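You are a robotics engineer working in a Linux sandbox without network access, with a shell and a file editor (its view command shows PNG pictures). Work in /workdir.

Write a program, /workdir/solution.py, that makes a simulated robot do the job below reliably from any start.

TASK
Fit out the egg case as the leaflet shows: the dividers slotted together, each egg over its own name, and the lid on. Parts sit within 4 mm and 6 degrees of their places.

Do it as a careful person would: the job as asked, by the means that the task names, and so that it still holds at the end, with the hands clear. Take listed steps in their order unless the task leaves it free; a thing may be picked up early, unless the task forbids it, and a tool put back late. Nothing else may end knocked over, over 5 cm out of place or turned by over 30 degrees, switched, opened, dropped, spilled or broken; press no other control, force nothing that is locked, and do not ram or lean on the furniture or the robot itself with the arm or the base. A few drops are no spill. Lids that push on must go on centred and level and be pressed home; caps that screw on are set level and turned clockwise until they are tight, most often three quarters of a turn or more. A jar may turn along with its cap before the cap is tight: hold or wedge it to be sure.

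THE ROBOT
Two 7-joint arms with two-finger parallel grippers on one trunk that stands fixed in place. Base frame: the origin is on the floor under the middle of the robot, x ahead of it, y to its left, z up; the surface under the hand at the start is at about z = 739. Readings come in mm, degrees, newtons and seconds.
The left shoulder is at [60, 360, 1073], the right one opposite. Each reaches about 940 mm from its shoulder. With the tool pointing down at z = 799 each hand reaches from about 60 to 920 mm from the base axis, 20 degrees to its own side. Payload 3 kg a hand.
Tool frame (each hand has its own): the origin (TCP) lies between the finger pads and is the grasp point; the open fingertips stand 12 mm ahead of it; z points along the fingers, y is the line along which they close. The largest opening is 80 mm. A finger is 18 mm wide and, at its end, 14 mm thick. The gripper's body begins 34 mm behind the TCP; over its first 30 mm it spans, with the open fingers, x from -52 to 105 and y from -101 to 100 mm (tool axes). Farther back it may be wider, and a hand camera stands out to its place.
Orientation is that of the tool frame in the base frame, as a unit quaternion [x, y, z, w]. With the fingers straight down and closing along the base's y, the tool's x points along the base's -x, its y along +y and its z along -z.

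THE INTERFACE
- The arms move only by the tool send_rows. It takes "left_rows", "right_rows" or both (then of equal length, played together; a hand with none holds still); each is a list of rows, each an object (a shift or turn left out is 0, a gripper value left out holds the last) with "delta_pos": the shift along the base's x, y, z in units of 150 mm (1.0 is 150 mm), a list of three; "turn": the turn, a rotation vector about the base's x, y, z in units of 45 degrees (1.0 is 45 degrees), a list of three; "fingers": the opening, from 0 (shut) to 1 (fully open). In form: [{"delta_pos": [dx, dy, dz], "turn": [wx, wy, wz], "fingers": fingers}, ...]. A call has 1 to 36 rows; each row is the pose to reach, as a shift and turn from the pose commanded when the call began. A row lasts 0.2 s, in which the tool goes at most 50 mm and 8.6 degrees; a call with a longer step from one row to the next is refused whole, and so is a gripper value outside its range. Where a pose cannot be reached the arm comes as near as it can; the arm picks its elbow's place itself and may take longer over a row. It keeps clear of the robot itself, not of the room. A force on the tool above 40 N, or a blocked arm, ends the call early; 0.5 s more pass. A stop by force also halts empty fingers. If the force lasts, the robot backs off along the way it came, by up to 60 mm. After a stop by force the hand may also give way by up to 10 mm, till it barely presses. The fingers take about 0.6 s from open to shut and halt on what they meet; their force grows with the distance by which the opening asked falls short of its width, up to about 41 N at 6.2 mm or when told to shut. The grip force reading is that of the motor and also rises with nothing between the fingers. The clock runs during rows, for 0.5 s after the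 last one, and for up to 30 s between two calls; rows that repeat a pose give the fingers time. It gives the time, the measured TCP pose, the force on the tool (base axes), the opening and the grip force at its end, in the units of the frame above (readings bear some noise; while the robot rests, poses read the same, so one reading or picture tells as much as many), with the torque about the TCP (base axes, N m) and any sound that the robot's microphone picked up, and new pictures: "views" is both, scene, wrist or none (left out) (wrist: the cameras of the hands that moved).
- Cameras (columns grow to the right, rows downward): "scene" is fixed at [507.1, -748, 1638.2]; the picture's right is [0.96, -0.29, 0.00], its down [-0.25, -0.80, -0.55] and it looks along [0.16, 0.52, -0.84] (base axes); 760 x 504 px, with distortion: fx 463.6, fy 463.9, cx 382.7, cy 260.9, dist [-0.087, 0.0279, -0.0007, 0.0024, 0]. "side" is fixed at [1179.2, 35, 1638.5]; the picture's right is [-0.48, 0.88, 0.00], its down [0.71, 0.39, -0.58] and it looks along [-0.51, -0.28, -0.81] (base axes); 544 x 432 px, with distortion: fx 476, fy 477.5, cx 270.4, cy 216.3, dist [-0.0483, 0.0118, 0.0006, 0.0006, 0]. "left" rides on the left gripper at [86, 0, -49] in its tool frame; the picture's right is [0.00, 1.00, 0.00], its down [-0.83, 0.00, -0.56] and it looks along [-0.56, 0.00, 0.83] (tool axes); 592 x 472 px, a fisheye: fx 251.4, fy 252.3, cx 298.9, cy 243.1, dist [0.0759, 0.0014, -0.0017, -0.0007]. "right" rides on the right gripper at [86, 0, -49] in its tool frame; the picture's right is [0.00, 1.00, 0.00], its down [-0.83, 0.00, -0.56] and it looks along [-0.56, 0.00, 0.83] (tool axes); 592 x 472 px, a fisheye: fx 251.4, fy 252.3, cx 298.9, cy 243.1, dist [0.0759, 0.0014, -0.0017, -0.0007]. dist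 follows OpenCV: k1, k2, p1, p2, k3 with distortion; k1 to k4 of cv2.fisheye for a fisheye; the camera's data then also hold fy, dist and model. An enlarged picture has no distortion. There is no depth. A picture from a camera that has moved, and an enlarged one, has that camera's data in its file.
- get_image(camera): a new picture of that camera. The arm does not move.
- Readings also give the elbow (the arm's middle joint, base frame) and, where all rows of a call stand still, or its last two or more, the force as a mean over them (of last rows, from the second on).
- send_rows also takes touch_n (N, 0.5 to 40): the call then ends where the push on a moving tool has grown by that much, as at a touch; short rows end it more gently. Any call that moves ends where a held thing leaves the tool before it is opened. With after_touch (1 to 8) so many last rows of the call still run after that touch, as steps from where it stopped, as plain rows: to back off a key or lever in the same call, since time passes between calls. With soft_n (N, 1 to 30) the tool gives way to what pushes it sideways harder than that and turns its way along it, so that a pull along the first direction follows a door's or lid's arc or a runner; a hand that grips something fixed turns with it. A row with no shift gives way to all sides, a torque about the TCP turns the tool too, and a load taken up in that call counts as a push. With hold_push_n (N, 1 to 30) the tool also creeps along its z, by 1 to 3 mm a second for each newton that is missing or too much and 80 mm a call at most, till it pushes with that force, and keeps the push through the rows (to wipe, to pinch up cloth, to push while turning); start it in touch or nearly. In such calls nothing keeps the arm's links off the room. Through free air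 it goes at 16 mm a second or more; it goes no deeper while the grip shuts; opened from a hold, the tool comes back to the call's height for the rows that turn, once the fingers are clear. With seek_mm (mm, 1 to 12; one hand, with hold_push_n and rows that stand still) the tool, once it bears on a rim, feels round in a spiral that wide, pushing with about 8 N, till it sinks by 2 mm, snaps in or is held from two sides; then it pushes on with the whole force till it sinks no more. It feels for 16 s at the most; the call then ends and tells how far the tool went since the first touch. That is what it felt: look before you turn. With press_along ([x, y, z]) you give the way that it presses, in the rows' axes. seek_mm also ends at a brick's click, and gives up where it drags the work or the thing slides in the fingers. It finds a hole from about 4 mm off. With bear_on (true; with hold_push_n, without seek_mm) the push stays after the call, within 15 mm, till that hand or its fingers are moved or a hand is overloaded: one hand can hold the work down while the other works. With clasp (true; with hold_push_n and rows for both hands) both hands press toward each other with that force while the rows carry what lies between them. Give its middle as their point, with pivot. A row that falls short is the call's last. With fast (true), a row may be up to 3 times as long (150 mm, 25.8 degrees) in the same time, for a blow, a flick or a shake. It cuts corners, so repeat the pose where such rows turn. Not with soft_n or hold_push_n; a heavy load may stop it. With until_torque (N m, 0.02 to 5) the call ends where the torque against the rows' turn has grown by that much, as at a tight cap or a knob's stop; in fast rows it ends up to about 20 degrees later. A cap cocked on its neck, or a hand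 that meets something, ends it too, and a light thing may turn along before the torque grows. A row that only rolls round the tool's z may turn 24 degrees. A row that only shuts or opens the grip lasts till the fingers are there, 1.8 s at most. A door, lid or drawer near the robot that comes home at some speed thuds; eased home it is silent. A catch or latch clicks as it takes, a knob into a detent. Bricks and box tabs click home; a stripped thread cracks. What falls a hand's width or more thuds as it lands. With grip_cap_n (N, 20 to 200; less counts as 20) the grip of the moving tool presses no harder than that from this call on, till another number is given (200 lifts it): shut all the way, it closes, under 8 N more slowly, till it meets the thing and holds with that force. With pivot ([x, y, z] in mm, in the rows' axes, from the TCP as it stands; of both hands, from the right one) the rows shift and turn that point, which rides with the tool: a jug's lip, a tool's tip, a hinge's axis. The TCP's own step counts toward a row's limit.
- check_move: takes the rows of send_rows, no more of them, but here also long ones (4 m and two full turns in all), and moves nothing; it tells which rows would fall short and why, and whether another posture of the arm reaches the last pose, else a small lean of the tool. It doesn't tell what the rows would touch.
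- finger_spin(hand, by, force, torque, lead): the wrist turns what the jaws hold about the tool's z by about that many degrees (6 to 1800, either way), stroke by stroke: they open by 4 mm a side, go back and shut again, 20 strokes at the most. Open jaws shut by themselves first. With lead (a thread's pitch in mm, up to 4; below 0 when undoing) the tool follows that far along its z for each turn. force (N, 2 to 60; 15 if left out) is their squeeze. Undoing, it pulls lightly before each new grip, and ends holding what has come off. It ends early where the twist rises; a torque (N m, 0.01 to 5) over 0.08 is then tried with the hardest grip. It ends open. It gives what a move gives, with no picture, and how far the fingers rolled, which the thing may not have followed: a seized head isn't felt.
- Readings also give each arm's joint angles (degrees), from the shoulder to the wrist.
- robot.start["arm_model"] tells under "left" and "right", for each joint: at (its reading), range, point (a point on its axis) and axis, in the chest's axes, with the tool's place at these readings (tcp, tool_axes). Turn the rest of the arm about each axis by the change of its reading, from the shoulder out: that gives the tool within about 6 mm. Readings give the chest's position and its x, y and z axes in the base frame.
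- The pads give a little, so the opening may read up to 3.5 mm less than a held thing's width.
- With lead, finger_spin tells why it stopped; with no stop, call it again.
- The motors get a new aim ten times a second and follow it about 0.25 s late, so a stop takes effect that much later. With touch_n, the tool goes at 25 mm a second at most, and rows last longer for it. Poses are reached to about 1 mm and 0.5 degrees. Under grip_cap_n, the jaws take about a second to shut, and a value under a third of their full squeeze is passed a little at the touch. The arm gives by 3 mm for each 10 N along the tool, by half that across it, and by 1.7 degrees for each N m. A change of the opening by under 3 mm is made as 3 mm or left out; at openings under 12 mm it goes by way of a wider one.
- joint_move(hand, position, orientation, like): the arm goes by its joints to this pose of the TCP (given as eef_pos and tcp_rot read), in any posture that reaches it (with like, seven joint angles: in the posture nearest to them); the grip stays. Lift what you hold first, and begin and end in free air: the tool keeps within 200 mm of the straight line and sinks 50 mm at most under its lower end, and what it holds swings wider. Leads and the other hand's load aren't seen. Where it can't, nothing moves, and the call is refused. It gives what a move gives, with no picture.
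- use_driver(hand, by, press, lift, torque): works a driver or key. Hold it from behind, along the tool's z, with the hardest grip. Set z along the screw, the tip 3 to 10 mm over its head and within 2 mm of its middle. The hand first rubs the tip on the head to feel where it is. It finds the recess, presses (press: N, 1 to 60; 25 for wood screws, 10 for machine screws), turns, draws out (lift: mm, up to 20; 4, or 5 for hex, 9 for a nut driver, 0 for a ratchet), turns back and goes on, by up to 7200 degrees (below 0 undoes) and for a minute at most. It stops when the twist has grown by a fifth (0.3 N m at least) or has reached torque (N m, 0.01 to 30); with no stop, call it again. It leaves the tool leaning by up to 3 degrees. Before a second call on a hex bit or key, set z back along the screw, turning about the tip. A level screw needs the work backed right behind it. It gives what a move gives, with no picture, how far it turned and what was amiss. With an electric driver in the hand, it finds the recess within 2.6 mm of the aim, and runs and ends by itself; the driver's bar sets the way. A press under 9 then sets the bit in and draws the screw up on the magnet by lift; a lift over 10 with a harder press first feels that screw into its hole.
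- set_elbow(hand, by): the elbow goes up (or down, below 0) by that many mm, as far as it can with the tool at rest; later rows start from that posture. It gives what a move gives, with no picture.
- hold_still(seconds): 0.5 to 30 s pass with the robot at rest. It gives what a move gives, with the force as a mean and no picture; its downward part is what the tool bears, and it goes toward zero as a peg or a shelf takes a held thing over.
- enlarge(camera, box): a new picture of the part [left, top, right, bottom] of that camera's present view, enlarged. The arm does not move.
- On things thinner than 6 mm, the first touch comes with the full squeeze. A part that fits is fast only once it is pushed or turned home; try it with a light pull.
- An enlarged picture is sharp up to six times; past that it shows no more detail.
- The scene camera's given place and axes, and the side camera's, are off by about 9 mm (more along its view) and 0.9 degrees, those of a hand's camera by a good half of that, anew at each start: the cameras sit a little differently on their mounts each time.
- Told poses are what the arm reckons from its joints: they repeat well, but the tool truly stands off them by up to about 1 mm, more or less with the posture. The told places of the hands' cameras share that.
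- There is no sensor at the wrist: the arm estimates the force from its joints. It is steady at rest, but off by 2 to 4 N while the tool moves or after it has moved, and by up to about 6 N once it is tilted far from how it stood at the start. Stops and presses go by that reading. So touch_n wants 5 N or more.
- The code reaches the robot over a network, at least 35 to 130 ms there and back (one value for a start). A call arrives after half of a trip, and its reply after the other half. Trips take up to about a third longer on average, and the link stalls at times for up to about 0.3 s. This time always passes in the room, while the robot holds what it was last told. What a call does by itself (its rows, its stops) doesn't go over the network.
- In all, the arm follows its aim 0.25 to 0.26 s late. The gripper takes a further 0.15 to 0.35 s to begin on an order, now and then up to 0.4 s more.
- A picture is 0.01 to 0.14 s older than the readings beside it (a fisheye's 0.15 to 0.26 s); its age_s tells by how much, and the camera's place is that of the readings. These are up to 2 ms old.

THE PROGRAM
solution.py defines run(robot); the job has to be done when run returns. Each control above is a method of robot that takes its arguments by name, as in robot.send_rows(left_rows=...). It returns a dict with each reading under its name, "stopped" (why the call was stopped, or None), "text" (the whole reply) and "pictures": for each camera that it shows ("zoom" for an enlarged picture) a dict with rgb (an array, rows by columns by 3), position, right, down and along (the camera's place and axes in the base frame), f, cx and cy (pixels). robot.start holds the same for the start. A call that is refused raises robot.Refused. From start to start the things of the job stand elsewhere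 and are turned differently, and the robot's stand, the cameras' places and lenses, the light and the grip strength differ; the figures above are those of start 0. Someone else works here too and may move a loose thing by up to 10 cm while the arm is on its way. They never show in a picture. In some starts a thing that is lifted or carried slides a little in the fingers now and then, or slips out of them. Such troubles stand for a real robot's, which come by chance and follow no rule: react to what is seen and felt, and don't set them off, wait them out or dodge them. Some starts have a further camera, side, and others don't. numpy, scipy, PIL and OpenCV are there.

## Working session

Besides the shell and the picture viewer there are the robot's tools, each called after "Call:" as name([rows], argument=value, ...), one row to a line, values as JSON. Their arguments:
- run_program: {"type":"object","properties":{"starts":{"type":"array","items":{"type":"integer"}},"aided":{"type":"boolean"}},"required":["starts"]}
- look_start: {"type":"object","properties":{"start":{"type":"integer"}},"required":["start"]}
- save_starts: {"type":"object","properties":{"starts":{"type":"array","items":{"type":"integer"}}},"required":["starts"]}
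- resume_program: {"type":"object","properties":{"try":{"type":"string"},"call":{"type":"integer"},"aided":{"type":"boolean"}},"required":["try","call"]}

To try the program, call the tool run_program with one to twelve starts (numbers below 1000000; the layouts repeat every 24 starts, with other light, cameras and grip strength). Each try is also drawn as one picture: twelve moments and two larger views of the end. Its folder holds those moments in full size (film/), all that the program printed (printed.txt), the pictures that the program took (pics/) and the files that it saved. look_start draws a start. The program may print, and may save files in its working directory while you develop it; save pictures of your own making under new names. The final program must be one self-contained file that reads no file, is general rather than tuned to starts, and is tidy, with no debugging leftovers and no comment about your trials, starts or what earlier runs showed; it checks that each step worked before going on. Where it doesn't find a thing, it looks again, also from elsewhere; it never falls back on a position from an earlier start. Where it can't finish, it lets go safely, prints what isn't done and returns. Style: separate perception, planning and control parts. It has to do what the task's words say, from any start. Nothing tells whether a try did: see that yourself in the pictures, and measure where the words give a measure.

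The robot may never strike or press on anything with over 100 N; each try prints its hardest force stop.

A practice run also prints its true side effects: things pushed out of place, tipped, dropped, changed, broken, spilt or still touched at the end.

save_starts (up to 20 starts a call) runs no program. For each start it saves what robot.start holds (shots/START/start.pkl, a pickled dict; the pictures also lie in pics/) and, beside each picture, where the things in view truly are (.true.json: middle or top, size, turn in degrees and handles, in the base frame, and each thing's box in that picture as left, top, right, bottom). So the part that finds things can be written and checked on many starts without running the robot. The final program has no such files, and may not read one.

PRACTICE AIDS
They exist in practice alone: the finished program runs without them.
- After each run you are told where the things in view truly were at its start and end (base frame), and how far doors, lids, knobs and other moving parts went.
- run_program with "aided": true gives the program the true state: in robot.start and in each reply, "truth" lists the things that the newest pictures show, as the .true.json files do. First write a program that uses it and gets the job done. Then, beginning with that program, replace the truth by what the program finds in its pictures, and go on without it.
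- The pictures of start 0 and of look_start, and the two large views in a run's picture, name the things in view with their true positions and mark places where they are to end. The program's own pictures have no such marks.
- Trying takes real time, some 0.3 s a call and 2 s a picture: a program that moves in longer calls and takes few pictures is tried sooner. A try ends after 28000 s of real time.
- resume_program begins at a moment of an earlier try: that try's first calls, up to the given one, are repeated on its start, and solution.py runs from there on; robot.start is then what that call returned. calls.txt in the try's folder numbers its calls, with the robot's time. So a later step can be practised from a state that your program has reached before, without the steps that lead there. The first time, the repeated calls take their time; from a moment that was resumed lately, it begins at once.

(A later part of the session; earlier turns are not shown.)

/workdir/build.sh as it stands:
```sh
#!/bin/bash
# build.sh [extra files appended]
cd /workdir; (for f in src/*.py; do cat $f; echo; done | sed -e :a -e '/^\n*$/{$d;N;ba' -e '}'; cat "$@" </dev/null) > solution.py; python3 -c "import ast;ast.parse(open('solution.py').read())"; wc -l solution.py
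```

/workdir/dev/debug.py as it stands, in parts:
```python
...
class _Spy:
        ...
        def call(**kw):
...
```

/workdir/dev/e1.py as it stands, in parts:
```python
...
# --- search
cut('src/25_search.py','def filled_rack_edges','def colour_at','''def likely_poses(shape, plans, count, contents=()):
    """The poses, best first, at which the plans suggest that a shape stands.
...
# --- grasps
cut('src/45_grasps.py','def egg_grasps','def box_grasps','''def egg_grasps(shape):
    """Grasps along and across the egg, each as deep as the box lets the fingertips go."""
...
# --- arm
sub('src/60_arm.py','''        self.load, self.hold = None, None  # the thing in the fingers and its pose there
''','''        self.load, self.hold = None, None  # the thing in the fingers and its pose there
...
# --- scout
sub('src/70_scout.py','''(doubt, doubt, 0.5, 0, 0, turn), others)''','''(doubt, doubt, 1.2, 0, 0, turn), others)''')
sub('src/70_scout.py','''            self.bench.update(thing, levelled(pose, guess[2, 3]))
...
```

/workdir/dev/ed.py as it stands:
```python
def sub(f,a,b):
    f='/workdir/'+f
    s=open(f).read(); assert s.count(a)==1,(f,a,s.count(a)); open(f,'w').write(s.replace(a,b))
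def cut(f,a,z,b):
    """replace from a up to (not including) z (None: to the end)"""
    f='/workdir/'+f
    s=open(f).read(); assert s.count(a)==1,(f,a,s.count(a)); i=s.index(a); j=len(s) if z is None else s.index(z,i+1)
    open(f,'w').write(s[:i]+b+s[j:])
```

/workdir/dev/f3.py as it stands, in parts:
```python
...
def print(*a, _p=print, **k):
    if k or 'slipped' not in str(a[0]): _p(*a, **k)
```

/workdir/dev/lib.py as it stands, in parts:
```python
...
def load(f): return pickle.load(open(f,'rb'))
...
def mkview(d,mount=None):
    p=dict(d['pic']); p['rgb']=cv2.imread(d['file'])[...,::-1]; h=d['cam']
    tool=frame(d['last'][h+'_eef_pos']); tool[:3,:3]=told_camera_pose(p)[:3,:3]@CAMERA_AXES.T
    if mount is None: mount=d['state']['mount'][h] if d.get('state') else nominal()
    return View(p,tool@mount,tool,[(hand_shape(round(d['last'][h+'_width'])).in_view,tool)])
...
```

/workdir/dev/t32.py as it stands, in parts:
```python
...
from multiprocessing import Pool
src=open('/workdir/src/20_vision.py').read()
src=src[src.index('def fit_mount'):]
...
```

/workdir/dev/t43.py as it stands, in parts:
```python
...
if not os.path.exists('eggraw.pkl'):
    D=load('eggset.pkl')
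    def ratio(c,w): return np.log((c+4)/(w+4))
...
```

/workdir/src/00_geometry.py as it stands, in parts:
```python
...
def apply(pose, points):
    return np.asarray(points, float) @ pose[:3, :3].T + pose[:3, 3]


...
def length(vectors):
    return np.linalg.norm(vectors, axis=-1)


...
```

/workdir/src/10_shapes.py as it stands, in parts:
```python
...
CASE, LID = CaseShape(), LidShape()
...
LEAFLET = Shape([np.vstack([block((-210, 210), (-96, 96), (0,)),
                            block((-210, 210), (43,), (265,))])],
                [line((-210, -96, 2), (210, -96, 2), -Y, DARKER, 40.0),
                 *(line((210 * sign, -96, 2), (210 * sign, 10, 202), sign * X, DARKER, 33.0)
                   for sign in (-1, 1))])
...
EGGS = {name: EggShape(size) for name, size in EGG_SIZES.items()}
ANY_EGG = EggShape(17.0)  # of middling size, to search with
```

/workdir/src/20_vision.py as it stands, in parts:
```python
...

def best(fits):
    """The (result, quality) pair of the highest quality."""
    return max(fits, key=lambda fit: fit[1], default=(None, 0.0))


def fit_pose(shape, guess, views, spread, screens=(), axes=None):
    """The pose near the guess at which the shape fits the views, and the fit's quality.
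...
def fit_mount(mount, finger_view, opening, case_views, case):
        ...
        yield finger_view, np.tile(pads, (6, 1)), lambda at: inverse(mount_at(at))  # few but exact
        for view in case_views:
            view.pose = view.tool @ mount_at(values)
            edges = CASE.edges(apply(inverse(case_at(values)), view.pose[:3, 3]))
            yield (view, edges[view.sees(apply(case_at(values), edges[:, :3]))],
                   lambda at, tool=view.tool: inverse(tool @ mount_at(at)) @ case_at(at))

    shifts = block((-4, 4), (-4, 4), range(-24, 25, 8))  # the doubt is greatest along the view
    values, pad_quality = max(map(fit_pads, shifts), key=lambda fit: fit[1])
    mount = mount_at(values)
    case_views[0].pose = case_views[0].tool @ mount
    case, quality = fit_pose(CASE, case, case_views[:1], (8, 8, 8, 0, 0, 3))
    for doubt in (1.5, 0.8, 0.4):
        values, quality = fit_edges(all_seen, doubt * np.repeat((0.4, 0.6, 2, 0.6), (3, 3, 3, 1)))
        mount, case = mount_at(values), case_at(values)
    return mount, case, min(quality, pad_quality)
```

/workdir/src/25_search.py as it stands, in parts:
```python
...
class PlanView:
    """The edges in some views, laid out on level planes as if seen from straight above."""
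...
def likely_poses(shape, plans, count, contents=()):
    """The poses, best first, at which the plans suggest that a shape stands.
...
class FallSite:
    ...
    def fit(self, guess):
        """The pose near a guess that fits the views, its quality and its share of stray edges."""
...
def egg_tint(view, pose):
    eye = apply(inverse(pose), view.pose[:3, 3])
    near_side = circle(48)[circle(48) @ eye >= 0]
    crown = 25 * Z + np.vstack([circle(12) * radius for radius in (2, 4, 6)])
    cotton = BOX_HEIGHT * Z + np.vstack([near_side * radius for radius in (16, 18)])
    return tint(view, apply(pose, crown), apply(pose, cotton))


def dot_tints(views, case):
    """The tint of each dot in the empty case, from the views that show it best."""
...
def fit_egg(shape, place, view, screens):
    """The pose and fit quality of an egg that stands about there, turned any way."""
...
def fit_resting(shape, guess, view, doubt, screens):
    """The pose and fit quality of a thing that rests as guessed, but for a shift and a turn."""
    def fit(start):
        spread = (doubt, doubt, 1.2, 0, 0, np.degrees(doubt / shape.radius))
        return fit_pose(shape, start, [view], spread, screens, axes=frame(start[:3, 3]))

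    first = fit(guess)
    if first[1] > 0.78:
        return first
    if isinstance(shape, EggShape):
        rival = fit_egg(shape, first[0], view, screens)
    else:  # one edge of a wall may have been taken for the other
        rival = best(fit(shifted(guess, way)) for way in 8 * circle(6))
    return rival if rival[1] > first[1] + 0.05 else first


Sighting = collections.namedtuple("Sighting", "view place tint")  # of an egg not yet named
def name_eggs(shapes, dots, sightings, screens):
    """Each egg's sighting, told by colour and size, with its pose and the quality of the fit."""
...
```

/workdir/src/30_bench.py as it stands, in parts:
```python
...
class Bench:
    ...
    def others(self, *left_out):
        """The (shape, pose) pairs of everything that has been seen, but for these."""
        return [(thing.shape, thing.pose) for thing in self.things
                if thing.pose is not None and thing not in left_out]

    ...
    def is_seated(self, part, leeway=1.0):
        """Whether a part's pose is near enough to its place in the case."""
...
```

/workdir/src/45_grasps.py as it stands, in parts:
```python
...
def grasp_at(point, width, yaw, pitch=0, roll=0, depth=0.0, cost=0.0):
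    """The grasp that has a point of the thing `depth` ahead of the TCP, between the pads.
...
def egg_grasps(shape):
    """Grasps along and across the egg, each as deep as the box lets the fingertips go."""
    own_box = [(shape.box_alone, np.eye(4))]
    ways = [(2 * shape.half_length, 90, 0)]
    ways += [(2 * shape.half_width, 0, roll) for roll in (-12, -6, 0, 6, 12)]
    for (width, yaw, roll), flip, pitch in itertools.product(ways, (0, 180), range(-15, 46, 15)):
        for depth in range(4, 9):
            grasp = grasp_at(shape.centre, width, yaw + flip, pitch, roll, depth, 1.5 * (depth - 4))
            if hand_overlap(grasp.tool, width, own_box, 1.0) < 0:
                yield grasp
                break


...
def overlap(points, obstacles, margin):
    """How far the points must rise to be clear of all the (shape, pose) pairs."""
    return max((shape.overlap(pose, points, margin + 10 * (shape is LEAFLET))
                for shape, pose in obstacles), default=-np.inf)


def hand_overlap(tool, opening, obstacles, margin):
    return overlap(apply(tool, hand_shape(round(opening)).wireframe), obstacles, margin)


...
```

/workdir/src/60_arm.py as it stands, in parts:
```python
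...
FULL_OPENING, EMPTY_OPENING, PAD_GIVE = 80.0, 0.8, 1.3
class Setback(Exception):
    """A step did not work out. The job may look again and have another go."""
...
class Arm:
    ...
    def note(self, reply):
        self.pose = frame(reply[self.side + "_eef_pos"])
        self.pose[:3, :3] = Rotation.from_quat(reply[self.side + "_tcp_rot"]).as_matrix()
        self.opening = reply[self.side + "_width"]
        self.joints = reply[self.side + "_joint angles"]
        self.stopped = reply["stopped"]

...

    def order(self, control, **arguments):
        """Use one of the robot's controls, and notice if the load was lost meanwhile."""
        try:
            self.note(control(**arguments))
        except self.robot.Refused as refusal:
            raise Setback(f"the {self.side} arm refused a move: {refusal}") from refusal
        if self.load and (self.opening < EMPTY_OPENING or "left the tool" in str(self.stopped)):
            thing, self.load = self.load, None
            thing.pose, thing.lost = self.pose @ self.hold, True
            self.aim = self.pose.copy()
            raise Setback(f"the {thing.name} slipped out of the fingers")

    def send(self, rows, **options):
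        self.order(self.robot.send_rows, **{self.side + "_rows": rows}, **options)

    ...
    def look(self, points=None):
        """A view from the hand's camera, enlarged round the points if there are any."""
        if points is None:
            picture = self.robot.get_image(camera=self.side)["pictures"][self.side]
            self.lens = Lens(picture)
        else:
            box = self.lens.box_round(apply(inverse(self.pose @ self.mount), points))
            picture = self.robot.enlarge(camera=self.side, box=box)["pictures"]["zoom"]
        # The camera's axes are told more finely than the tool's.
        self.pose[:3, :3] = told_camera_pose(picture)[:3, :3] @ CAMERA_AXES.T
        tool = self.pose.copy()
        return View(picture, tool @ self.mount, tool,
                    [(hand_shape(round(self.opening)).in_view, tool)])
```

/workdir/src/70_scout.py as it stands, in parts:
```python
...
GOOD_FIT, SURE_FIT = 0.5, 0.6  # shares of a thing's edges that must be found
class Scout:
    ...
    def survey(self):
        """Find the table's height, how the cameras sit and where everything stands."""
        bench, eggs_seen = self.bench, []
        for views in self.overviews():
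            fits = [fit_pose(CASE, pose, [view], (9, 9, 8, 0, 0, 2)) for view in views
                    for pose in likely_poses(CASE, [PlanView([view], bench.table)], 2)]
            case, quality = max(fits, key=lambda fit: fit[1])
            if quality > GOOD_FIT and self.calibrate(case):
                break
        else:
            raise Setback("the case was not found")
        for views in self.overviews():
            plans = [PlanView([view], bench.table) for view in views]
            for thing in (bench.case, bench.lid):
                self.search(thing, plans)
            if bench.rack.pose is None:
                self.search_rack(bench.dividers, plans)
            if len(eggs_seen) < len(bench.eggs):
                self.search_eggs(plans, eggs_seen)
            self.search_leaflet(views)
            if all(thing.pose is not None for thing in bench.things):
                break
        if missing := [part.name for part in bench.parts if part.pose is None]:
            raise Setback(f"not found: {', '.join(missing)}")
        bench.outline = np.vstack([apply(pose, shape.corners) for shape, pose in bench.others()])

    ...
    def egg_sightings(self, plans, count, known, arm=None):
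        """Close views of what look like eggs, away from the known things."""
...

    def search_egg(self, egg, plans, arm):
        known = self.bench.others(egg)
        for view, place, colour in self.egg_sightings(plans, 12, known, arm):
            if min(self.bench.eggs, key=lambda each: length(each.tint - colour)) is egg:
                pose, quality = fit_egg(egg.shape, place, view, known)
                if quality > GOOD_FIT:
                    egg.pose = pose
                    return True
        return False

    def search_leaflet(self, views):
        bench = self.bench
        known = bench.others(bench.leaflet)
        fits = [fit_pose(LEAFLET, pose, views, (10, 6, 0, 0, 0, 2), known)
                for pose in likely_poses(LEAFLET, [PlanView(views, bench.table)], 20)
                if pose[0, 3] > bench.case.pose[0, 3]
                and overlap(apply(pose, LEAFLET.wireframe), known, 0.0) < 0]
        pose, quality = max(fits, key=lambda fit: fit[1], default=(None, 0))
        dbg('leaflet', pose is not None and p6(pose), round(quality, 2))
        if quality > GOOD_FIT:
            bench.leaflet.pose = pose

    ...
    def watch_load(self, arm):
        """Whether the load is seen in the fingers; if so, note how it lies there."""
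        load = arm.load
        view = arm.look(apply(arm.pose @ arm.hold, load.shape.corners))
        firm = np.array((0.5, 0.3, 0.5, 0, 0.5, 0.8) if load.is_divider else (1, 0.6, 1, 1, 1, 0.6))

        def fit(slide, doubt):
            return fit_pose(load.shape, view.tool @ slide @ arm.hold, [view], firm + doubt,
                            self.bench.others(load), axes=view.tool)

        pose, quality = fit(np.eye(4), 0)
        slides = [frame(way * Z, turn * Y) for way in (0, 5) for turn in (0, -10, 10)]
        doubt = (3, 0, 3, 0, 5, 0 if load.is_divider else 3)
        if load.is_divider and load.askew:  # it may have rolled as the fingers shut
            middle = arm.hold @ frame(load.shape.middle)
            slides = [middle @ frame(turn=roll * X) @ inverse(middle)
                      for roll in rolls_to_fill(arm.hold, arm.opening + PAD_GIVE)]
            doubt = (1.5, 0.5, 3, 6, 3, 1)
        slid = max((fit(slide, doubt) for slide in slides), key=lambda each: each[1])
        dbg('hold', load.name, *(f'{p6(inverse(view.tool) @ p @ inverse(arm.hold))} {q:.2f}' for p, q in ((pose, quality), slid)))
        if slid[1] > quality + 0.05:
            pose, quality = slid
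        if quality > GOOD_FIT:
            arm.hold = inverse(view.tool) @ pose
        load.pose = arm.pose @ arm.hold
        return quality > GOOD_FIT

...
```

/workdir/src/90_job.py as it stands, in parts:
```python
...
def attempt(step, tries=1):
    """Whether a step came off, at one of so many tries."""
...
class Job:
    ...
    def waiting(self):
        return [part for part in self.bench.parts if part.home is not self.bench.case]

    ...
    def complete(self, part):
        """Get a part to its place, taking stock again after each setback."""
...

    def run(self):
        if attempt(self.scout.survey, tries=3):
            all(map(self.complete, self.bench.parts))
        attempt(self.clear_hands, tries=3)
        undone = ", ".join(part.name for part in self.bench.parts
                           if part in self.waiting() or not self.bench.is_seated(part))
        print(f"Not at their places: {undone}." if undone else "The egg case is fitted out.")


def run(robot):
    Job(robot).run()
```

```bash
cd /workdir/dev && python3 - <<'E'
from ed import *
sub('src/20_vision.py','def best(fits):','def fittest(fits):')
sub('src/20_vision.py','max(map(fit_pads, shifts), key=lambda fit: fit[1])','fittest(map(fit_pads, shifts))')
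sub('src/25_search.py','rival = best(fit','rival = fittest(fit')
sub('src/70_scout.py','''            fits = [fit_pose(CASE, pose, [view], (9, 9, 8, 0, 0, 2)) for view in views
                    for pose in likely_poses(CASE, [PlanView([view], bench.table)], 2)]
            case, quality = max(fits, key=lambda fit: fit[1])
''','''            case, quality = fittest(
                fit_pose(CASE, pose, [view], (9, 9, 8, 0, 0, 2)) for view in views
                for pose in likely_poses(CASE, [PlanView([view], bench.table)], 2))
''')
sub('src/70_scout.py','''        fits = [fit_pose(LEAFLET, pose, views, (10, 6, 0, 0, 0, 2), known)
                for pose in likely_poses(LEAFLET, [PlanView(views, bench.table)], 20)
                if pose[0, 3] > bench.case.pose[0, 3]
                and overlap(apply(pose, LEAFLET.wireframe), known, 0.0) < 0]
        pose, quality = max(fits, key=lambda fit: fit[1], default=(None, 0))
''','''        pose, quality = fittest(
            fit_pose(LEAFLET, pose, views, (10, 6, 0, 0, 0, 2), known)
            for pose in likely_poses(LEAFLET, [PlanView(views, bench.table)], 20)
            if pose[0, 3] > bench.case.pose[0, 3]
            and overlap(apply(pose, LEAFLET.wireframe), known, 0.0) < 0)
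''')
sub('src/70_scout.py','max((fit(slide, doubt) for slide in slides), key=lambda each: each[1])','fittest(fit(slide, doubt) for slide in slides)')
sub('src/45_grasps.py','''        for depth in range(4, 9):
            grasp = grasp_at(shape.centre, width, yaw + flip, pitch, roll, depth, 1.5 * (depth - 4))
            if hand_overlap(grasp.tool, width, own_box, 1.0) < 0:''','''        for depth, margin in ((4, 2.0), (5, 1.7), (6, 1.4), (7, 1.0), (8, 1.0)):
            grasp = grasp_at(shape.centre, width, yaw + flip, pitch, roll, depth, 1.5 * (depth - 4))
            if hand_overlap(grasp.tool, width, own_box, margin) < 0:''')
cut('src/60_arm.py','    def order(self','    def send(self','''    def call(self, control, **arguments):
        try:
            return control(**arguments)
        except self.robot.Refused as refusal:
            raise Setback(f"the {self.side} arm refused an order: {refusal}") from refusal

    def order(self, control, **arguments):
        """Use one of the robot's controls, and notice if the load was lost meanwhile."""
        self.note(self.call(control, **arguments))
        if self.load and (self.opening < EMPTY_OPENING or "left the tool" in str(self.stopped)):
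            thing, self.load = self.load, None
            thing.pose, thing.lost = self.pose @ self.hold, True
            self.aim = self.pose.copy()
            raise Setback(f"the {thing.name} slipped out of the fingers")

''')
sub('src/60_arm.py','self.robot.get_image(camera=self.side)["pictures"][self.side]','self.call(self.robot.get_image, camera=self.side)["pictures"][self.side]')
sub('src/60_arm.py','self.robot.enlarge(camera=self.side, box=box)["pictures"]["zoom"]','self.call(self.robot.enlarge, camera=self.side, box=box)["pictures"]["zoom"]')
cut('src/90_job.py','    def run(self):','def run(robot):','''    def report(self):
        undone = ", ".join(part.name for part in self.bench.parts
                           if part in self.waiting() or not self.bench.is_seated(part))
        print(f"Not at their places: {undone}." if undone else "The egg case is fitted out.")

    def run(self):
        try:
            if attempt(self.scout.survey, tries=3):
                for part in self.bench.parts:
                    if not self.complete(part):
                        break
        finally:
            attempt(self.clear_hands, tries=3)
            self.report()


''')
E
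cat > t45.py <<'E'
exec(open('lib.py').read())
import time
D=load('eggset.pkl'); names=list(EGGS); shapes=list(EGGS.values())
seen_starts=set()
for r,d in list(D.items())[::-1][int(sys.argv[1])::2]:
    st=d['st']; vs=[mkview(c,st['mount'][c['cam']]) for c in d['cal']]; case=st['things']['case'][0]
    dots=dot_tints(vs,case); known=[(CASE,case)]
    for g in d['groups'][:3]:
        if len(g)<8: continue
        t0=time.time(); S=[]; q0=[]
        for v,p,n in g:
            v=mkview(v); p,q=fit_egg(ANY_EGG,p,v,known); S.append(Sighting(v,p,egg_tint(v,p))); q0.append(q)
        out=name_eggs(shapes,dots,S,known)
        ok=[g[[s is x for x in S].index(True)][2]==n for n,(s,p,q) in zip(names,out)]
        print(r,'OK' if all(ok) else 'WRONG','%.2f %.2f %.0fs'%(min(q0),min(q for s,p,q in out),time.time()-t0),flush=True)
E
export OMP_NUM_THREADS=1 OPENBLAS_NUM_THREADS=1; (timeout 560 python3 t45.py 0 > /tmp/a0.txt & timeout 560 python3 t45.py 1 > /tmp/a1.txt; wait); cat /tmp/a0.txt /tmp/a1.txt | tr '\n' ';'
```

```text
024_start124 OK 0.53 0.74 3s;024_start120 OK 0.50 0.76 3s;024_start120 OK 0.51 0.76 3s;024_start118 OK 0.48 0.77 2s;024_start116 OK 0.52 0.78 4s;024_start114 OK 0.55 0.81 3s;023_start113 OK 0.51 0.72 5s;023_start111 OK 0.55 0.77 3s;023_start109 OK 0.49 0.72 4s;023_start107 OK 0.55 0.79 4s;023_start105 OK 0.45 0.68 4s;022_start99 OK 0.47 0.75 3s;022_start97 OK 0.51 0.75 5s;022_start103 OK 0.45 0.78 4s;022_start101 OK 0.54 0.75 5s;021_start20 OK 0.55 0.78 4s;020_start20 OK 0.55 0.77 4s;020_start18 OK 0.50 0.77 3s;019_start18 OK 0.53 0.77 2s;018_start14 OK 0.48 0.67 3s;017_start18 OK 0.54 0.77 3s;016_start22 OK 0.49 0.75 3s;016_start20 OK 0.57 0.77 4s;016_start17 OK 0.53 0.78 4s;016_start15 OK 0.53 0.80 3s;016_start13 OK 0.51 0.76 4s;016_start10 OK 0.54 0.80 3s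;015_start6 OK 0.53 0.79 4s;014_start6 OK 0.56 0.78 4s;014_start19 OK 0.51 0.74 4s;014_start1 OK 0.48 0.70 4s;012_start8 OK 0.49 0.77 5s;012_start6 OK 0.53 0.79 4s;012_start3 OK 0.50 0.75 3s;012_start19 OK 0.51 0.74 4s;012_start0 OK 0.54 0.78 3s;011_start0 OK 0.54 0.78 3s;024_start121 OK 0.50 0.71 4s;024_start119 OK 0.51 0.78 5s;024_start117 OK 0.53 0.77 5s;024_start115 OK 0.52 0.73 3s;024_start112 OK 0.52 0.78 2s;023_start112 OK 0.51 0.77 3s;023_start110 OK 0.52 0.72 3s;023_start108 OK 0.54 0.76 4s;023_start106 OK 0.52 0.73 4s;023_start104 OK 0.52 0.76 6s;022_start98 OK 0.53 0.78 4s;022_start96 OK 0.51 0.75 2s;022_start102 OK 0.51 0.74 4s;022_start100 OK 0.52 0.76 5s;021_start16 OK 0.53 0.81 2s;021_start16 OK 0.51 0.80 3s;020_start2 OK 0.52 0.78 4s;020_start16 OK 0.54 0.81 2s;020_start16 OK 0.50 0.80 4s;019_start12 OK 0.47 0.69 4s;018_start13 OK 0.50 0.76 4s;017_start12 OK 0.47 0.69 4s;016_start21 OK 0.52 0.78 4s;016_start18 OK 0.50 0.77 3s;016_start16 OK 0.53 0.81 2s;016_start16 OK 0.48 0.78 3s;016_start14 OK 0.49 0.68 2s;016_start11 OK 0.56 0.78 4s;015_start8 OK 0.49 0.76 5s;014_start8 OK 0.50 0.76 6s;014_start22 OK 0.48 0.75 3s;014_start16 OK 0.53 0.81 2s;014_start16 OK 0.51 0.80 3s;012_start9 OK 0.47 0.69 4s;012_start7 OK 0.50 0.78 5s;012_start4 OK 0.53 0.78 4s;012_start2 OK 0.52 0.78 4s;012_start1 OK 0.49 0.72 5s;011_start5 OK 0.49 0.71 5s;
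```

```bash
cd /workdir/dev && python3 - <<'E'
from ed import *
cut('src/70_scout.py','    def search_egg(self, egg','    def search_leaflet','''    def search_egg(self, egg, plans, arm):
        """Find one egg again, telling it from the others by its colour and size."""
        known = self.bench.others(egg)
        for view, place, colour in self.egg_sightings(plans, 12, known, arm):
            fits = {each: fit_egg(each.shape, place, view, known)
                    for each in self.bench.eggs if not each.home}
            likeliest = min(fits, key=lambda each: length(each.tint - colour) - 2 * fits[each][1])
            if likeliest is egg and fits[egg][1] > SURE_FIT:
                egg.pose = fits[egg][0]
                return True
        return False

''')
E
cd .. && ./build.sh dev/debug.py
```

```text
2393 solution.py
```

Call:
run_program(starts=[117,120,124,122,123,125,126,127,128,129], aided=true)

```text
start 117: the program ran to its end; ended at 435 s after 255 calls; force stops 0; side effects: none; picture: runs/025_start117/film.png
truly, at the start (base frame, mm): egg case middle [749.0, -52.0, 769.0], turned -71.0 degrees; long divider middle [718.0, -324.0, 761.0], turned -98.0 degrees; short divider middle [599.0, -306.0, 761.0], turned -98.0 degrees; short divider middle [638.0, -312.0, 761.0], turned -98.0 degrees; short divider middle [678.0, -318.0, 761.0], turned -98.0 degrees; boxed thrush egg middle [719.0, 131.0, 757.0], turned -97.0 degrees; boxed dove egg middle [833.0, 139.0, 758.0], turned -115.0 degrees; boxed plover egg middle [621.0, 234.0, 762.0], turned -78.0 degrees; boxed rook egg middle [747.0, 254.0, 761.0], turned -126.0 degrees; boxed kestrel egg middle [869.0, 243.0, 760.0], turned -72.0 degrees; boxed grebe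 egg middle [605.0, 99.0, 760.0], turned -85.0 degrees; boxed nightjar egg middle [757.0, 323.0, 759.0], turned -93.0 degrees; boxed starling egg middle [660.0, 328.0, 758.0], turned -85.0 degrees; glazed lid middle [846.0, -372.0, 758.0], turned -91.0 degrees; divider rack middle [658.0, -315.0, 750.0], turned -98.0 degrees
truly, at the end (base frame, mm): egg case middle [629.0, -73.0, 769.0], turned -89.0 degrees; long divider middle [630.0, -72.0, 761.0], turned -89.0 degrees; short divider middle [631.0, -125.0, 761.0], turned -179.0 degrees; short divider middle [629.0, -20.0, 761.0], turned -179.0 degrees; short divider middle [630.0, -72.0, 761.0], turned -179.0 degrees; boxed thrush egg middle [654.0, 7.0, 765.0], turned -90.0 degrees; boxed dove egg middle [655.0, -47.0, 766.0], turned -89.0 degrees; boxed plover egg middle [655.0, -99.0, 770.0], turned -89.0 degrees; boxed rook egg middle [656.0, -149.0, 769.0], turned -90.0 degrees; boxed kestrel egg middle [603.0, 7.0, 768.0], turned -90.0 degrees; boxed grebe egg middle [602.0, -47.0, 768.0], turned -89.0 degrees; boxed nightjar egg middle [604.0, -99.0, 767.0], turned -89.0 degrees; boxed starling egg middle [605.0, -149.0, 766.0], turned -90.0 degrees; glazed lid middle [629.0, -73.0, 807.0], turned -89.0 degrees; divider rack middle [658.0, -315.0, 750.0], turned -98.0 degrees
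The egg case is fitted out.

start 120: the program ran to its end; ended at 739 s after 415 calls; force stops 1, the hardest at 40 N; side effects: none; picture: runs/025_start120/film.png
truly, at the start (base frame, mm): egg case middle [763.0, -199.0, 773.0], turned -118.0 degrees; long divider middle [626.0, -509.0, 765.0], turned -108.0 degrees; short divider middle [512.0, -473.0, 765.0], turned -108.0 degrees; short divider middle [550.0, -485.0, 765.0], turned -108.0 degrees; short divider middle [588.0, -497.0, 765.0], turned -108.0 degrees; boxed thrush egg middle [758.0, -33.0, 761.0], turned -99.0 degrees; boxed dove egg middle [859.0, -46.0, 762.0], turned -113.0 degrees; boxed plover egg middle [692.0, 60.0, 766.0], turned -90.0 degrees; boxed rook egg middle [795.0, 46.0, 765.0], turned -97.0 degrees; boxed kestrel egg middle [874.0, 53.0, 765.0], turned -109.0 degrees; boxed grebe egg middle [667.0, -51.0, 764.0], turned -110.0 degrees; boxed nightjar egg middle [811.0, 132.0, 763.0], turned -84.0 degrees; boxed starling egg middle [694.0, 153.0, 762.0], turned -116.0 degrees; glazed lid middle [748.0, -464.0, 762.0], turned -101.0 degrees; divider rack middle [569.0, -491.0, 754.0], turned -108.0 degrees
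truly, at the end (base frame, mm): egg case middle [670.0, -209.0, 773.0], turned -144.0 degrees; long divider middle [670.0, -209.0, 765.0], turned -144.0 degrees; short divider middle [628.0, -240.0, 765.0], turned 126.0 degrees; short divider middle [713.0, -179.0, 765.0], turned 126.0 degrees; short divider middle [670.0, -209.0, 765.0], turned 126.0 degrees; boxed thrush egg middle [749.0, -184.0, 769.0], turned -144.0 degrees; boxed dove egg middle [707.0, -215.0, 770.0], turned -148.0 degrees; boxed plover egg middle [665.0, -246.0, 774.0], turned -145.0 degrees; boxed rook egg middle [621.0, -274.0, 773.0], turned -143.0 degrees; boxed kestrel egg middle [718.0, -142.0, 773.0], turned -144.0 degrees; boxed grebe egg middle [676.0, -173.0, 772.0], turned -144.0 degrees; boxed nightjar egg middle [633.0, -203.0, 771.0], turned -145.0 degrees; boxed starling egg middle [592.0, -234.0, 770.0], turned -144.0 degrees; glazed lid middle [671.0, -208.0, 811.0], turned -144.0 degrees; divider rack middle [569.0, -491.0, 754.0], turned -108.0 degrees
Setback: the right short divider slipped out of the fingers.
Setback: the right short divider was not seen in the other hand.
Setback: the right short divider does not stand where it was set down.
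The egg case is fitted out.

start 124: the program ran to its end; ended at 528 s after 295 calls; force stops 0; side effects: none; picture: runs/025_start124/film.png
truly, at the start (base frame, mm): egg case middle [768.0, -33.0, 764.0], turned -76.0 degrees; long divider middle [735.0, -329.0, 756.0], turned -69.0 degrees; short divider middle [623.0, -371.0, 756.0], turned -69.0 degrees; short divider middle [661.0, -357.0, 756.0], turned -69.0 degrees; short divider middle [698.0, -343.0, 756.0], turned -69.0 degrees; boxed thrush egg middle [610.0, 98.0, 751.0], turned -98.0 degrees; boxed dove egg middle [873.0, 153.0, 753.0], turned -98.0 degrees; boxed plover egg middle [636.0, 249.0, 756.0], turned -78.0 degrees; boxed rook egg middle [722.0, 222.0, 755.0], turned -133.0 degrees; boxed kestrel egg middle [835.0, 237.0, 755.0], turned -63.0 degrees; boxed grebe egg middle [685.0, 139.0, 755.0], turned -94.0 degrees; boxed nightjar egg middle [759.0, 372.0, 753.0], turned -57.0 degrees; boxed starling egg middle [662.0, 339.0, 752.0], turned -70.0 degrees; glazed lid middle [862.0, -319.0, 753.0], turned -89.0 degrees; divider rack middle [679.0, -350.0, 744.0], turned -69.0 degrees
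truly, at the end (base frame, mm): egg case middle [637.0, -78.0, 764.0], turned -94.0 degrees; long divider middle [637.0, -78.0, 756.0], turned -94.0 degrees; short divider middle [635.0, -130.0, 756.0], turned 176.0 degrees; short divider middle [640.0, -26.0, 756.0], turned 177.0 degrees; short divider middle [638.0, -79.0, 756.0], turned 176.0 degrees; boxed thrush egg middle [668.0, -1.0, 759.0], turned -95.0 degrees; boxed dove egg middle [664.0, -52.0, 761.0], turned -91.0 degrees; boxed plover egg middle [662.0, -105.0, 764.0], turned -94.0 degrees; boxed rook egg middle [659.0, -157.0, 763.0], turned -95.0 degrees; boxed kestrel egg middle [617.0, 1.0, 763.0], turned -94.0 degrees; boxed grebe egg middle [613.0, -50.0, 763.0], turned -94.0 degrees; boxed nightjar egg middle [609.0, -102.0, 761.0], turned -94.0 degrees; boxed starling egg middle [606.0, -154.0, 760.0], turned -94.0 degrees; glazed lid middle [637.0, -77.0, 802.0], turned -94.0 degrees; divider rack middle [680.0, -349.0, 744.0], turned -69.0 degrees
Setback: the lid has shifted in the fingers.
The egg case is fitted out.

start 122: the program ran to its end; ended at 797 s after 397 calls; force stops 2, the hardest at 40 N; side effects: none; picture: runs/025_start122/film.png
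truly, at the start (base frame, mm): egg case middle [803.0, 117.0, 762.0], turned -105.0 degrees; long divider middle [782.0, -239.0, 754.0], turned -88.0 degrees; short divider middle [662.0, -243.0, 754.0], turned -88.0 degrees; short divider middle [702.0, -241.0, 754.0], turned -88.0 degrees; short divider middle [742.0, -240.0, 754.0], turned -88.0 degrees; boxed thrush egg middle [710.0, 287.0, 750.0], turned -94.0 degrees; boxed dove egg middle [872.0, 306.0, 751.0], turned -119.0 degrees; boxed plover egg middle [592.0, 340.0, 754.0], turned -63.0 degrees; boxed rook egg middle [691.0, 354.0, 754.0], turned -83.0 degrees; boxed kestrel egg middle [794.0, 323.0, 753.0], turned -91.0 degrees; boxed grebe egg middle [612.0, 270.0, 753.0], turned -60.0 degrees; boxed nightjar egg middle [807.0, 479.0, 751.0], turned -86.0 degrees; boxed starling egg middle [577.0, 412.0, 751.0], turned -110.0 degrees; glazed lid middle [909.0, -212.0, 751.0], turned -92.0 degrees
truly, at the end (base frame, mm): egg case middle [653.0, 78.0, 762.0], turned -83.0 degrees; long divider middle [654.0, 78.0, 754.0], turned -83.0 degrees; short divider middle [660.0, 27.0, 754.0], turned -174.0 degrees; short divider middle [648.0, 130.0, 754.0], turned -173.0 degrees; short divider middle [654.0, 79.0, 754.0], turned -174.0 degrees; boxed thrush egg middle [670.0, 158.0, 758.0], turned -84.0 degrees; boxed dove egg middle [677.0, 108.0, 759.0], turned -83.0 degrees; boxed plover egg middle [682.0, 56.0, 762.0], turned -83.0 degrees; boxed rook egg middle [688.0, 4.0, 762.0], turned -86.0 degrees; boxed kestrel egg middle [619.0, 154.0, 761.0], turned -85.0 degrees; boxed grebe egg middle [624.0, 100.0, 761.0], turned -85.0 degrees; boxed nightjar egg middle [630.0, 49.0, 759.0], turned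 -83.0 degrees; boxed starling egg middle [636.0, -2.0, 759.0], turned -84.0 degrees; glazed lid middle [653.0, 77.0, 800.0], turned -83.0 degrees; divider rack middle [722.0, -241.0, 742.0], turned -88.0 degrees
Setback: the long divider would not go in.
The egg case is fitted out.

start 123: the program ran to its end; ended at 525 s after 284 calls; force stops 0; side effects: none; picture: runs/025_start123/film.png
truly, at the start (base frame, mm): egg case middle [756.0, -90.0, 762.0], turned -110.0 degrees; long divider middle [717.0, -393.0, 754.0], turned -102.0 degrees; short divider middle [600.0, -367.0, 754.0], turned -102.0 degrees; short divider middle [639.0, -375.0, 754.0], turned -102.0 degrees; short divider middle [678.0, -384.0, 754.0], turned -102.0 degrees; boxed thrush egg middle [736.0, 108.0, 750.0], turned -73.0 degrees; boxed dove egg middle [872.0, 121.0, 751.0], turned -82.0 degrees; boxed plover egg middle [651.0, 197.0, 755.0], turned -89.0 degrees; boxed rook egg middle [736.0, 189.0, 754.0], turned -91.0 degrees; boxed kestrel egg middle [850.0, 198.0, 753.0], turned -68.0 degrees; boxed grebe egg middle [635.0, 39.0, 753.0], turned -95.0 degrees; boxed nightjar egg middle [795.0, 274.0, 752.0], turned -85.0 degrees; boxed starling egg middle [627.0, 268.0, 751.0], turned -70.0 degrees; glazed lid middle [857.0, -415.0, 751.0], turned -94.0 degrees; divider rack middle [658.0, -380.0, 743.0], turned -102.0 degrees
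truly, at the end (base frame, mm): egg case middle [759.0, -87.0, 762.0], turned -110.0 degrees; long divider middle [759.0, -88.0, 754.0], turned -110.0 degrees; short divider middle [741.0, -136.0, 754.0], turned 160.0 degrees; short divider middle [776.0, -39.0, 754.0], turned 160.0 degrees; short divider middle [759.0, -87.0, 754.0], turned 160.0 degrees; boxed thrush egg middle [810.0, -23.0, 758.0], turned -110.0 degrees; boxed dove egg middle [793.0, -71.0, 759.0], turned -110.0 degrees; boxed plover egg middle [775.0, -119.0, 763.0], turned -111.0 degrees; boxed rook egg middle [757.0, -170.0, 762.0], turned -109.0 degrees; boxed kestrel egg middle [761.0, -5.0, 761.0], turned -110.0 degrees; boxed grebe egg middle [743.0, -54.0, 761.0], turned -110.0 degrees; boxed nightjar egg middle [726.0, -104.0, 760.0], turned -110.0 degrees; boxed starling egg middle [710.0, -152.0, 759.0], turned -108.0 degrees; glazed lid middle [759.0, -87.0, 800.0], turned -110.0 degrees; divider rack middle [658.0, -380.0, 743.0], turned -102.0 degrees
The egg case is fitted out.

start 125: the program ran to its end; ended at 455 s after 261 calls; force stops 0; side effects: none; picture: runs/025_start125/film.png
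truly, at the start (base frame, mm): egg case middle [782.0, -35.0, 767.0], turned -66.0 degrees; long divider middle [748.0, -335.0, 759.0], turned -70.0 degrees; short divider middle [636.0, -377.0, 759.0], turned -70.0 degrees; short divider middle [673.0, -363.0, 759.0], turned -70.0 degrees; short divider middle [711.0, -349.0, 759.0], turned -70.0 degrees; boxed thrush egg middle [735.0, 142.0, 755.0], turned -90.0 degrees; boxed dove egg middle [810.0, 136.0, 756.0], turned -95.0 degrees; boxed plover egg middle [620.0, 256.0, 759.0], turned -91.0 degrees; boxed rook egg middle [719.0, 224.0, 759.0], turned -110.0 degrees; boxed kestrel egg middle [830.0, 261.0, 758.0], turned -56.0 degrees; boxed grebe egg middle [647.0, 144.0, 758.0], turned -89.0 degrees; boxed nightjar egg middle [824.0, 380.0, 756.0], turned -97.0 degrees; boxed starling egg middle [647.0, 374.0, 756.0], turned -69.0 degrees; glazed lid middle [910.0, -340.0, 756.0], turned -98.0 degrees; divider rack middle [692.0, -356.0, 747.0], turned -70.0 degrees
truly, at the end (base frame, mm): egg case middle [640.0, -35.0, 767.0], turned -93.0 degrees; long divider middle [640.0, -35.0, 759.0], turned -93.0 degrees; short divider middle [637.0, -86.0, 759.0], turned 177.0 degrees; short divider middle [643.0, 17.0, 759.0], turned 177.0 degrees; short divider middle [640.0, -35.0, 759.0], turned 177.0 degrees; boxed thrush egg middle [671.0, 44.0, 763.0], turned -94.0 degrees; boxed dove egg middle [668.0, -11.0, 764.0], turned -93.0 degrees; boxed plover egg middle [665.0, -62.0, 767.0], turned -93.0 degrees; boxed rook egg middle [661.0, -113.0, 767.0], turned -95.0 degrees; boxed kestrel egg middle [618.0, 44.0, 766.0], turned -94.0 degrees; boxed grebe egg middle [615.0, -8.0, 766.0], turned -93.0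 degrees; boxed nightjar egg middle [613.0, -60.0, 764.0], turned -96.0 degrees; boxed starling egg middle [610.0, -111.0, 764.0], turned -94.0 degrees; glazed lid middle [640.0, -35.0, 805.0], turned -93.0 degrees; divider rack middle [692.0, -356.0, 747.0], turned -70.0 degrees
The egg case is fitted out.

start 126: the program ran to its end; ended at 450 s after 259 calls; force stops 0; side effects: none; picture: runs/025_start126/film.png
truly, at the start (base frame, mm): egg case middle [726.0, 124.0, 769.0], turned -94.0 degrees; long divider middle [779.0, -125.0, 761.0], turned -66.0 degrees; short divider middle [669.0, -173.0, 761.0], turned -66.0 degrees; short divider middle [705.0, -157.0, 761.0], turned -66.0 degrees; short divider middle [742.0, -141.0, 761.0], turned -66.0 degrees; boxed thrush egg middle [702.0, 313.0, 756.0], turned -73.0 degrees; boxed dove egg middle [790.0, 339.0, 758.0], turned -101.0 degrees; boxed plover egg middle [599.0, 351.0, 761.0], turned -76.0 degrees; boxed rook egg middle [663.0, 380.0, 760.0], turned -77.0 degrees; boxed kestrel egg middle [787.0, 423.0, 760.0], turned -37.0 degrees; boxed grebe egg middle [586.0, 267.0, 760.0], turned -55.0 degrees; boxed nightjar egg middle [647.0, 464.0, 758.0], turned -30.0 degrees; boxed starling egg middle [520.0, 464.0, 757.0], turned -72.0 degrees; glazed lid middle [927.0, -173.0, 758.0], turned -77.0 degrees
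truly, at the end (base frame, mm): egg case middle [630.0, 93.0, 769.0], turned -85.0 degrees; long divider middle [630.0, 92.0, 761.0], turned -85.0 degrees; short divider middle [635.0, 41.0, 761.0], turned -175.0 degrees; short divider middle [626.0, 144.0, 761.0], turned -175.0 degrees; short divider middle [630.0, 92.0, 761.0], turned -175.0 degrees; boxed thrush egg middle [649.0, 173.0, 764.0], turned -85.0 degrees; boxed dove egg middle [653.0, 122.0, 766.0], turned -89.0 degrees; boxed plover egg middle [657.0, 68.0, 769.0], turned -88.0 degrees; boxed rook egg middle [662.0, 18.0, 768.0], turned -86.0 degrees; boxed kestrel egg middle [597.0, 168.0, 768.0], turned -86.0 degrees; boxed grebe egg middle [602.0, 116.0, 768.0], turned -85.0 degrees; boxed nightjar egg middle [607.0, 64.0, 766.0], turned -85.0 degrees; boxed starling egg middle [611.0, 13.0, 765.0], turned -86.0 degrees; glazed lid middle [630.0, 92.0, 807.0], turned -85.0 degrees
The egg case is fitted out.

start 127: the program ran to its end; ended at 448 s after 258 calls; force stops 0; side effects: none; picture: runs/025_start127/film.png
truly, at the start (base frame, mm): egg case middle [770.0, 35.0, 772.0], turned -81.0 degrees; long divider middle [779.0, -229.0, 764.0], turned -96.0 degrees; short divider middle [660.0, -217.0, 764.0], turned -96.0 degrees; short divider middle [699.0, -221.0, 764.0], turned -96.0 degrees; short divider middle [739.0, -225.0, 764.0], turned -96.0 degrees; boxed thrush egg middle [641.0, 112.0, 759.0], turned -111.0 degrees; boxed dove egg middle [817.0, 196.0, 761.0], turned -69.0 degrees; boxed plover egg middle [644.0, 316.0, 764.0], turned -53.0 degrees; boxed rook egg middle [728.0, 223.0, 763.0], turned -64.0 degrees; boxed kestrel egg middle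 [811.0, 311.0, 763.0], turned -79.0 degrees; boxed grebe egg middle [621.0, 198.0, 762.0], turned -93.0 degrees; boxed nightjar egg middle [763.0, 449.0, 761.0], turned -61.0 degrees; boxed starling egg middle [637.0, 388.0, 760.0], turned -108.0 degrees; glazed lid middle [898.0, -213.0, 761.0], turned -80.0 degrees; divider rack middle [719.0, -223.0, 752.0], turned -96.0 degrees
truly, at the end (base frame, mm): egg case middle [712.0, 13.0, 772.0], turned -108.0 degrees; long divider middle [712.0, 13.0, 764.0], turned -108.0 degrees; short divider middle [696.0, -37.0, 764.0], turned 162.0 degrees; short divider middle [728.0, 63.0, 764.0], turned -18.0 degrees; short divider middle [712.0, 13.0, 764.0], turned -18.0 degrees; boxed thrush egg middle [761.0, 80.0, 767.0], turned -107.0 degrees; boxed dove egg middle [745.0, 31.0, 769.0], turned -107.0 degrees; boxed plover egg middle [729.0, -20.0, 772.0], turned -108.0 degrees; boxed rook egg middle [713.0, -68.0, 771.0], turned -110.0 degrees; boxed kestrel egg middle [711.0, 96.0, 771.0], turned -109.0 degrees; boxed grebe egg middle [695.0, 46.0, 770.0], turned -110.0 degrees; boxed nightjar egg middle [679.0, -3.0, 769.0], turned -108.0 degrees; boxed starling egg middle [664.0, -54.0, 768.0], turned -108.0 degrees; glazed lid middle [712.0, 13.0, 810.0], turned -108.0 degrees; divider rack middle [719.0, -223.0, 752.0], turned -96.0 degrees
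The egg case is fitted out.

start 128: the program ran to its end; ended at 511 s after 289 calls; force stops 0; side effects: none; picture: runs/025_start128/film.png
truly, at the start (base frame, mm): egg case middle [733.0, 149.0, 763.0], turned -81.0 degrees; long divider middle [743.0, -105.0, 755.0], turned -78.0 degrees; short divider middle [625.0, -129.0, 755.0], turned -78.0 degrees; short divider middle [664.0, -121.0, 755.0], turned -78.0 degrees; short divider middle [704.0, -113.0, 755.0], turned -78.0 degrees; boxed thrush egg middle [592.0, 209.0, 751.0], turned -61.0 degrees; boxed dove egg middle [853.0, 271.0, 752.0], turned -86.0 degrees; boxed plover egg middle [551.0, 405.0, 755.0], turned -32.0 degrees; boxed rook egg middle [656.0, 336.0, 755.0], turned -90.0 degrees; boxed kestrel egg middle [739.0, 379.0, 754.0], turned -30.0 degrees; boxed grebe egg middle [541.0, 279.0, 754.0], turned -49.0 degrees; boxed nightjar egg middle [754.0, 552.0, 752.0], turned -86.0 degrees; boxed starling egg middle [495.0, 499.0, 752.0], turned -86.0 degrees; glazed lid middle [866.0, -80.0, 752.0], turned -74.0 degrees; divider rack middle [684.0, -117.0, 744.0], turned -78.0 degrees
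truly, at the end (base frame, mm): egg case middle [675.0, 127.0, 763.0], turned -108.0 degrees; long divider middle [675.0, 127.0, 755.0], turned -108.0 degrees; short divider middle [659.0, 78.0, 755.0], turned -18.0 degrees; short divider middle [691.0, 176.0, 755.0], turned -18.0 degrees; short divider middle [675.0, 127.0, 755.0], turned -18.0 degrees; boxed thrush egg middle [724.0, 194.0, 759.0], turned -110.0 degrees; boxed dove egg middle [709.0, 145.0, 760.0], turned -109.0 degrees; boxed plover egg middle [691.0, 94.0, 763.0], turned -109.0 degrees; boxed rook egg middle [675.0, 44.0, 763.0], turned -109.0 degrees; boxed kestrel egg middle [675.0, 210.0, 762.0], turned -109.0 degrees; boxed grebe egg middle [658.0, 160.0, 762.0], turned -109.0 degrees; boxed nightjar egg middle [642.0, 111.0, 760.0], turned -108.0 degrees; boxed starling egg middle [626.0, 62.0, 760.0], turned -108.0 degrees; glazed lid middle [675.0, 127.0, 801.0], turned -108.0 degrees
Setback: the grebe egg would not go in as it is held.
The egg case is fitted out.

start 129: the program ran to its end; ended at 474 s after 272 calls; force stops 0; side effects: none; picture: runs/025_start129/film.png
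truly, at the start (base frame, mm): egg case middle [782.0, 139.0, 776.0], turned -66.0 degrees; long divider middle [765.0, -129.0, 768.0], turned -86.0 degrees; short divider middle [645.0, -137.0, 768.0], turned -86.0 degrees; short divider middle [685.0, -134.0, 768.0], turned -86.0 degrees; short divider middle [725.0, -132.0, 768.0], turned -86.0 degrees; boxed thrush egg middle [683.0, 333.0, 763.0], turned -44.0 degrees; boxed dove egg middle [761.0, 311.0, 765.0], turned -69.0 degrees; boxed plover egg middle [535.0, 399.0, 768.0], turned -55.0 degrees; boxed rook egg middle [717.0, 464.0, 767.0], turned -57.0 degrees; boxed kestrel egg middle [767.0, 381.0, 767.0], turned -58.0 degrees; boxed grebe egg middle [606.0, 223.0, 766.0], turned -53.0 degrees; boxed nightjar egg middle [729.0, 541.0, 765.0], turned -36.0 degrees; boxed starling egg middle [507.0, 463.0, 764.0], turned -67.0 degrees; glazed lid middle [913.0, -109.0, 765.0], turned -62.0 degrees
truly, at the end (base frame, mm): egg case middle [685.0, 107.0, 776.0], turned -57.0 degrees; long divider middle [686.0, 107.0, 768.0], turned -57.0 degrees; short divider middle [714.0, 63.0, 768.0], turned -148.0 degrees; short divider middle [658.0, 151.0, 768.0], turned -148.0 degrees; short divider middle [685.0, 107.0, 768.0], turned -148.0 degrees; boxed thrush egg middle [665.0, 187.0, 771.0], turned -59.0 degrees; boxed dove egg middle [694.0, 142.0, 773.0], turned -58.0 degrees; boxed plover egg middle [720.0, 99.0, 776.0], turned -58.0 degrees; boxed rook egg middle [748.0, 56.0, 775.0], turned -59.0 degrees; boxed kestrel egg middle [622.0, 160.0, 775.0], turned -59.0 degrees; boxed grebe egg middle [650.0, 115.0, 774.0], turned -58.0 degrees; boxed nightjar egg middle [679.0, 72.0, 773.0], turned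 -58.0 degrees; boxed starling egg middle [704.0, 28.0, 772.0], turned -60.0 degrees; glazed lid middle [686.0, 106.0, 814.0], turned -58.0 degrees
The egg case is fitted out.
```

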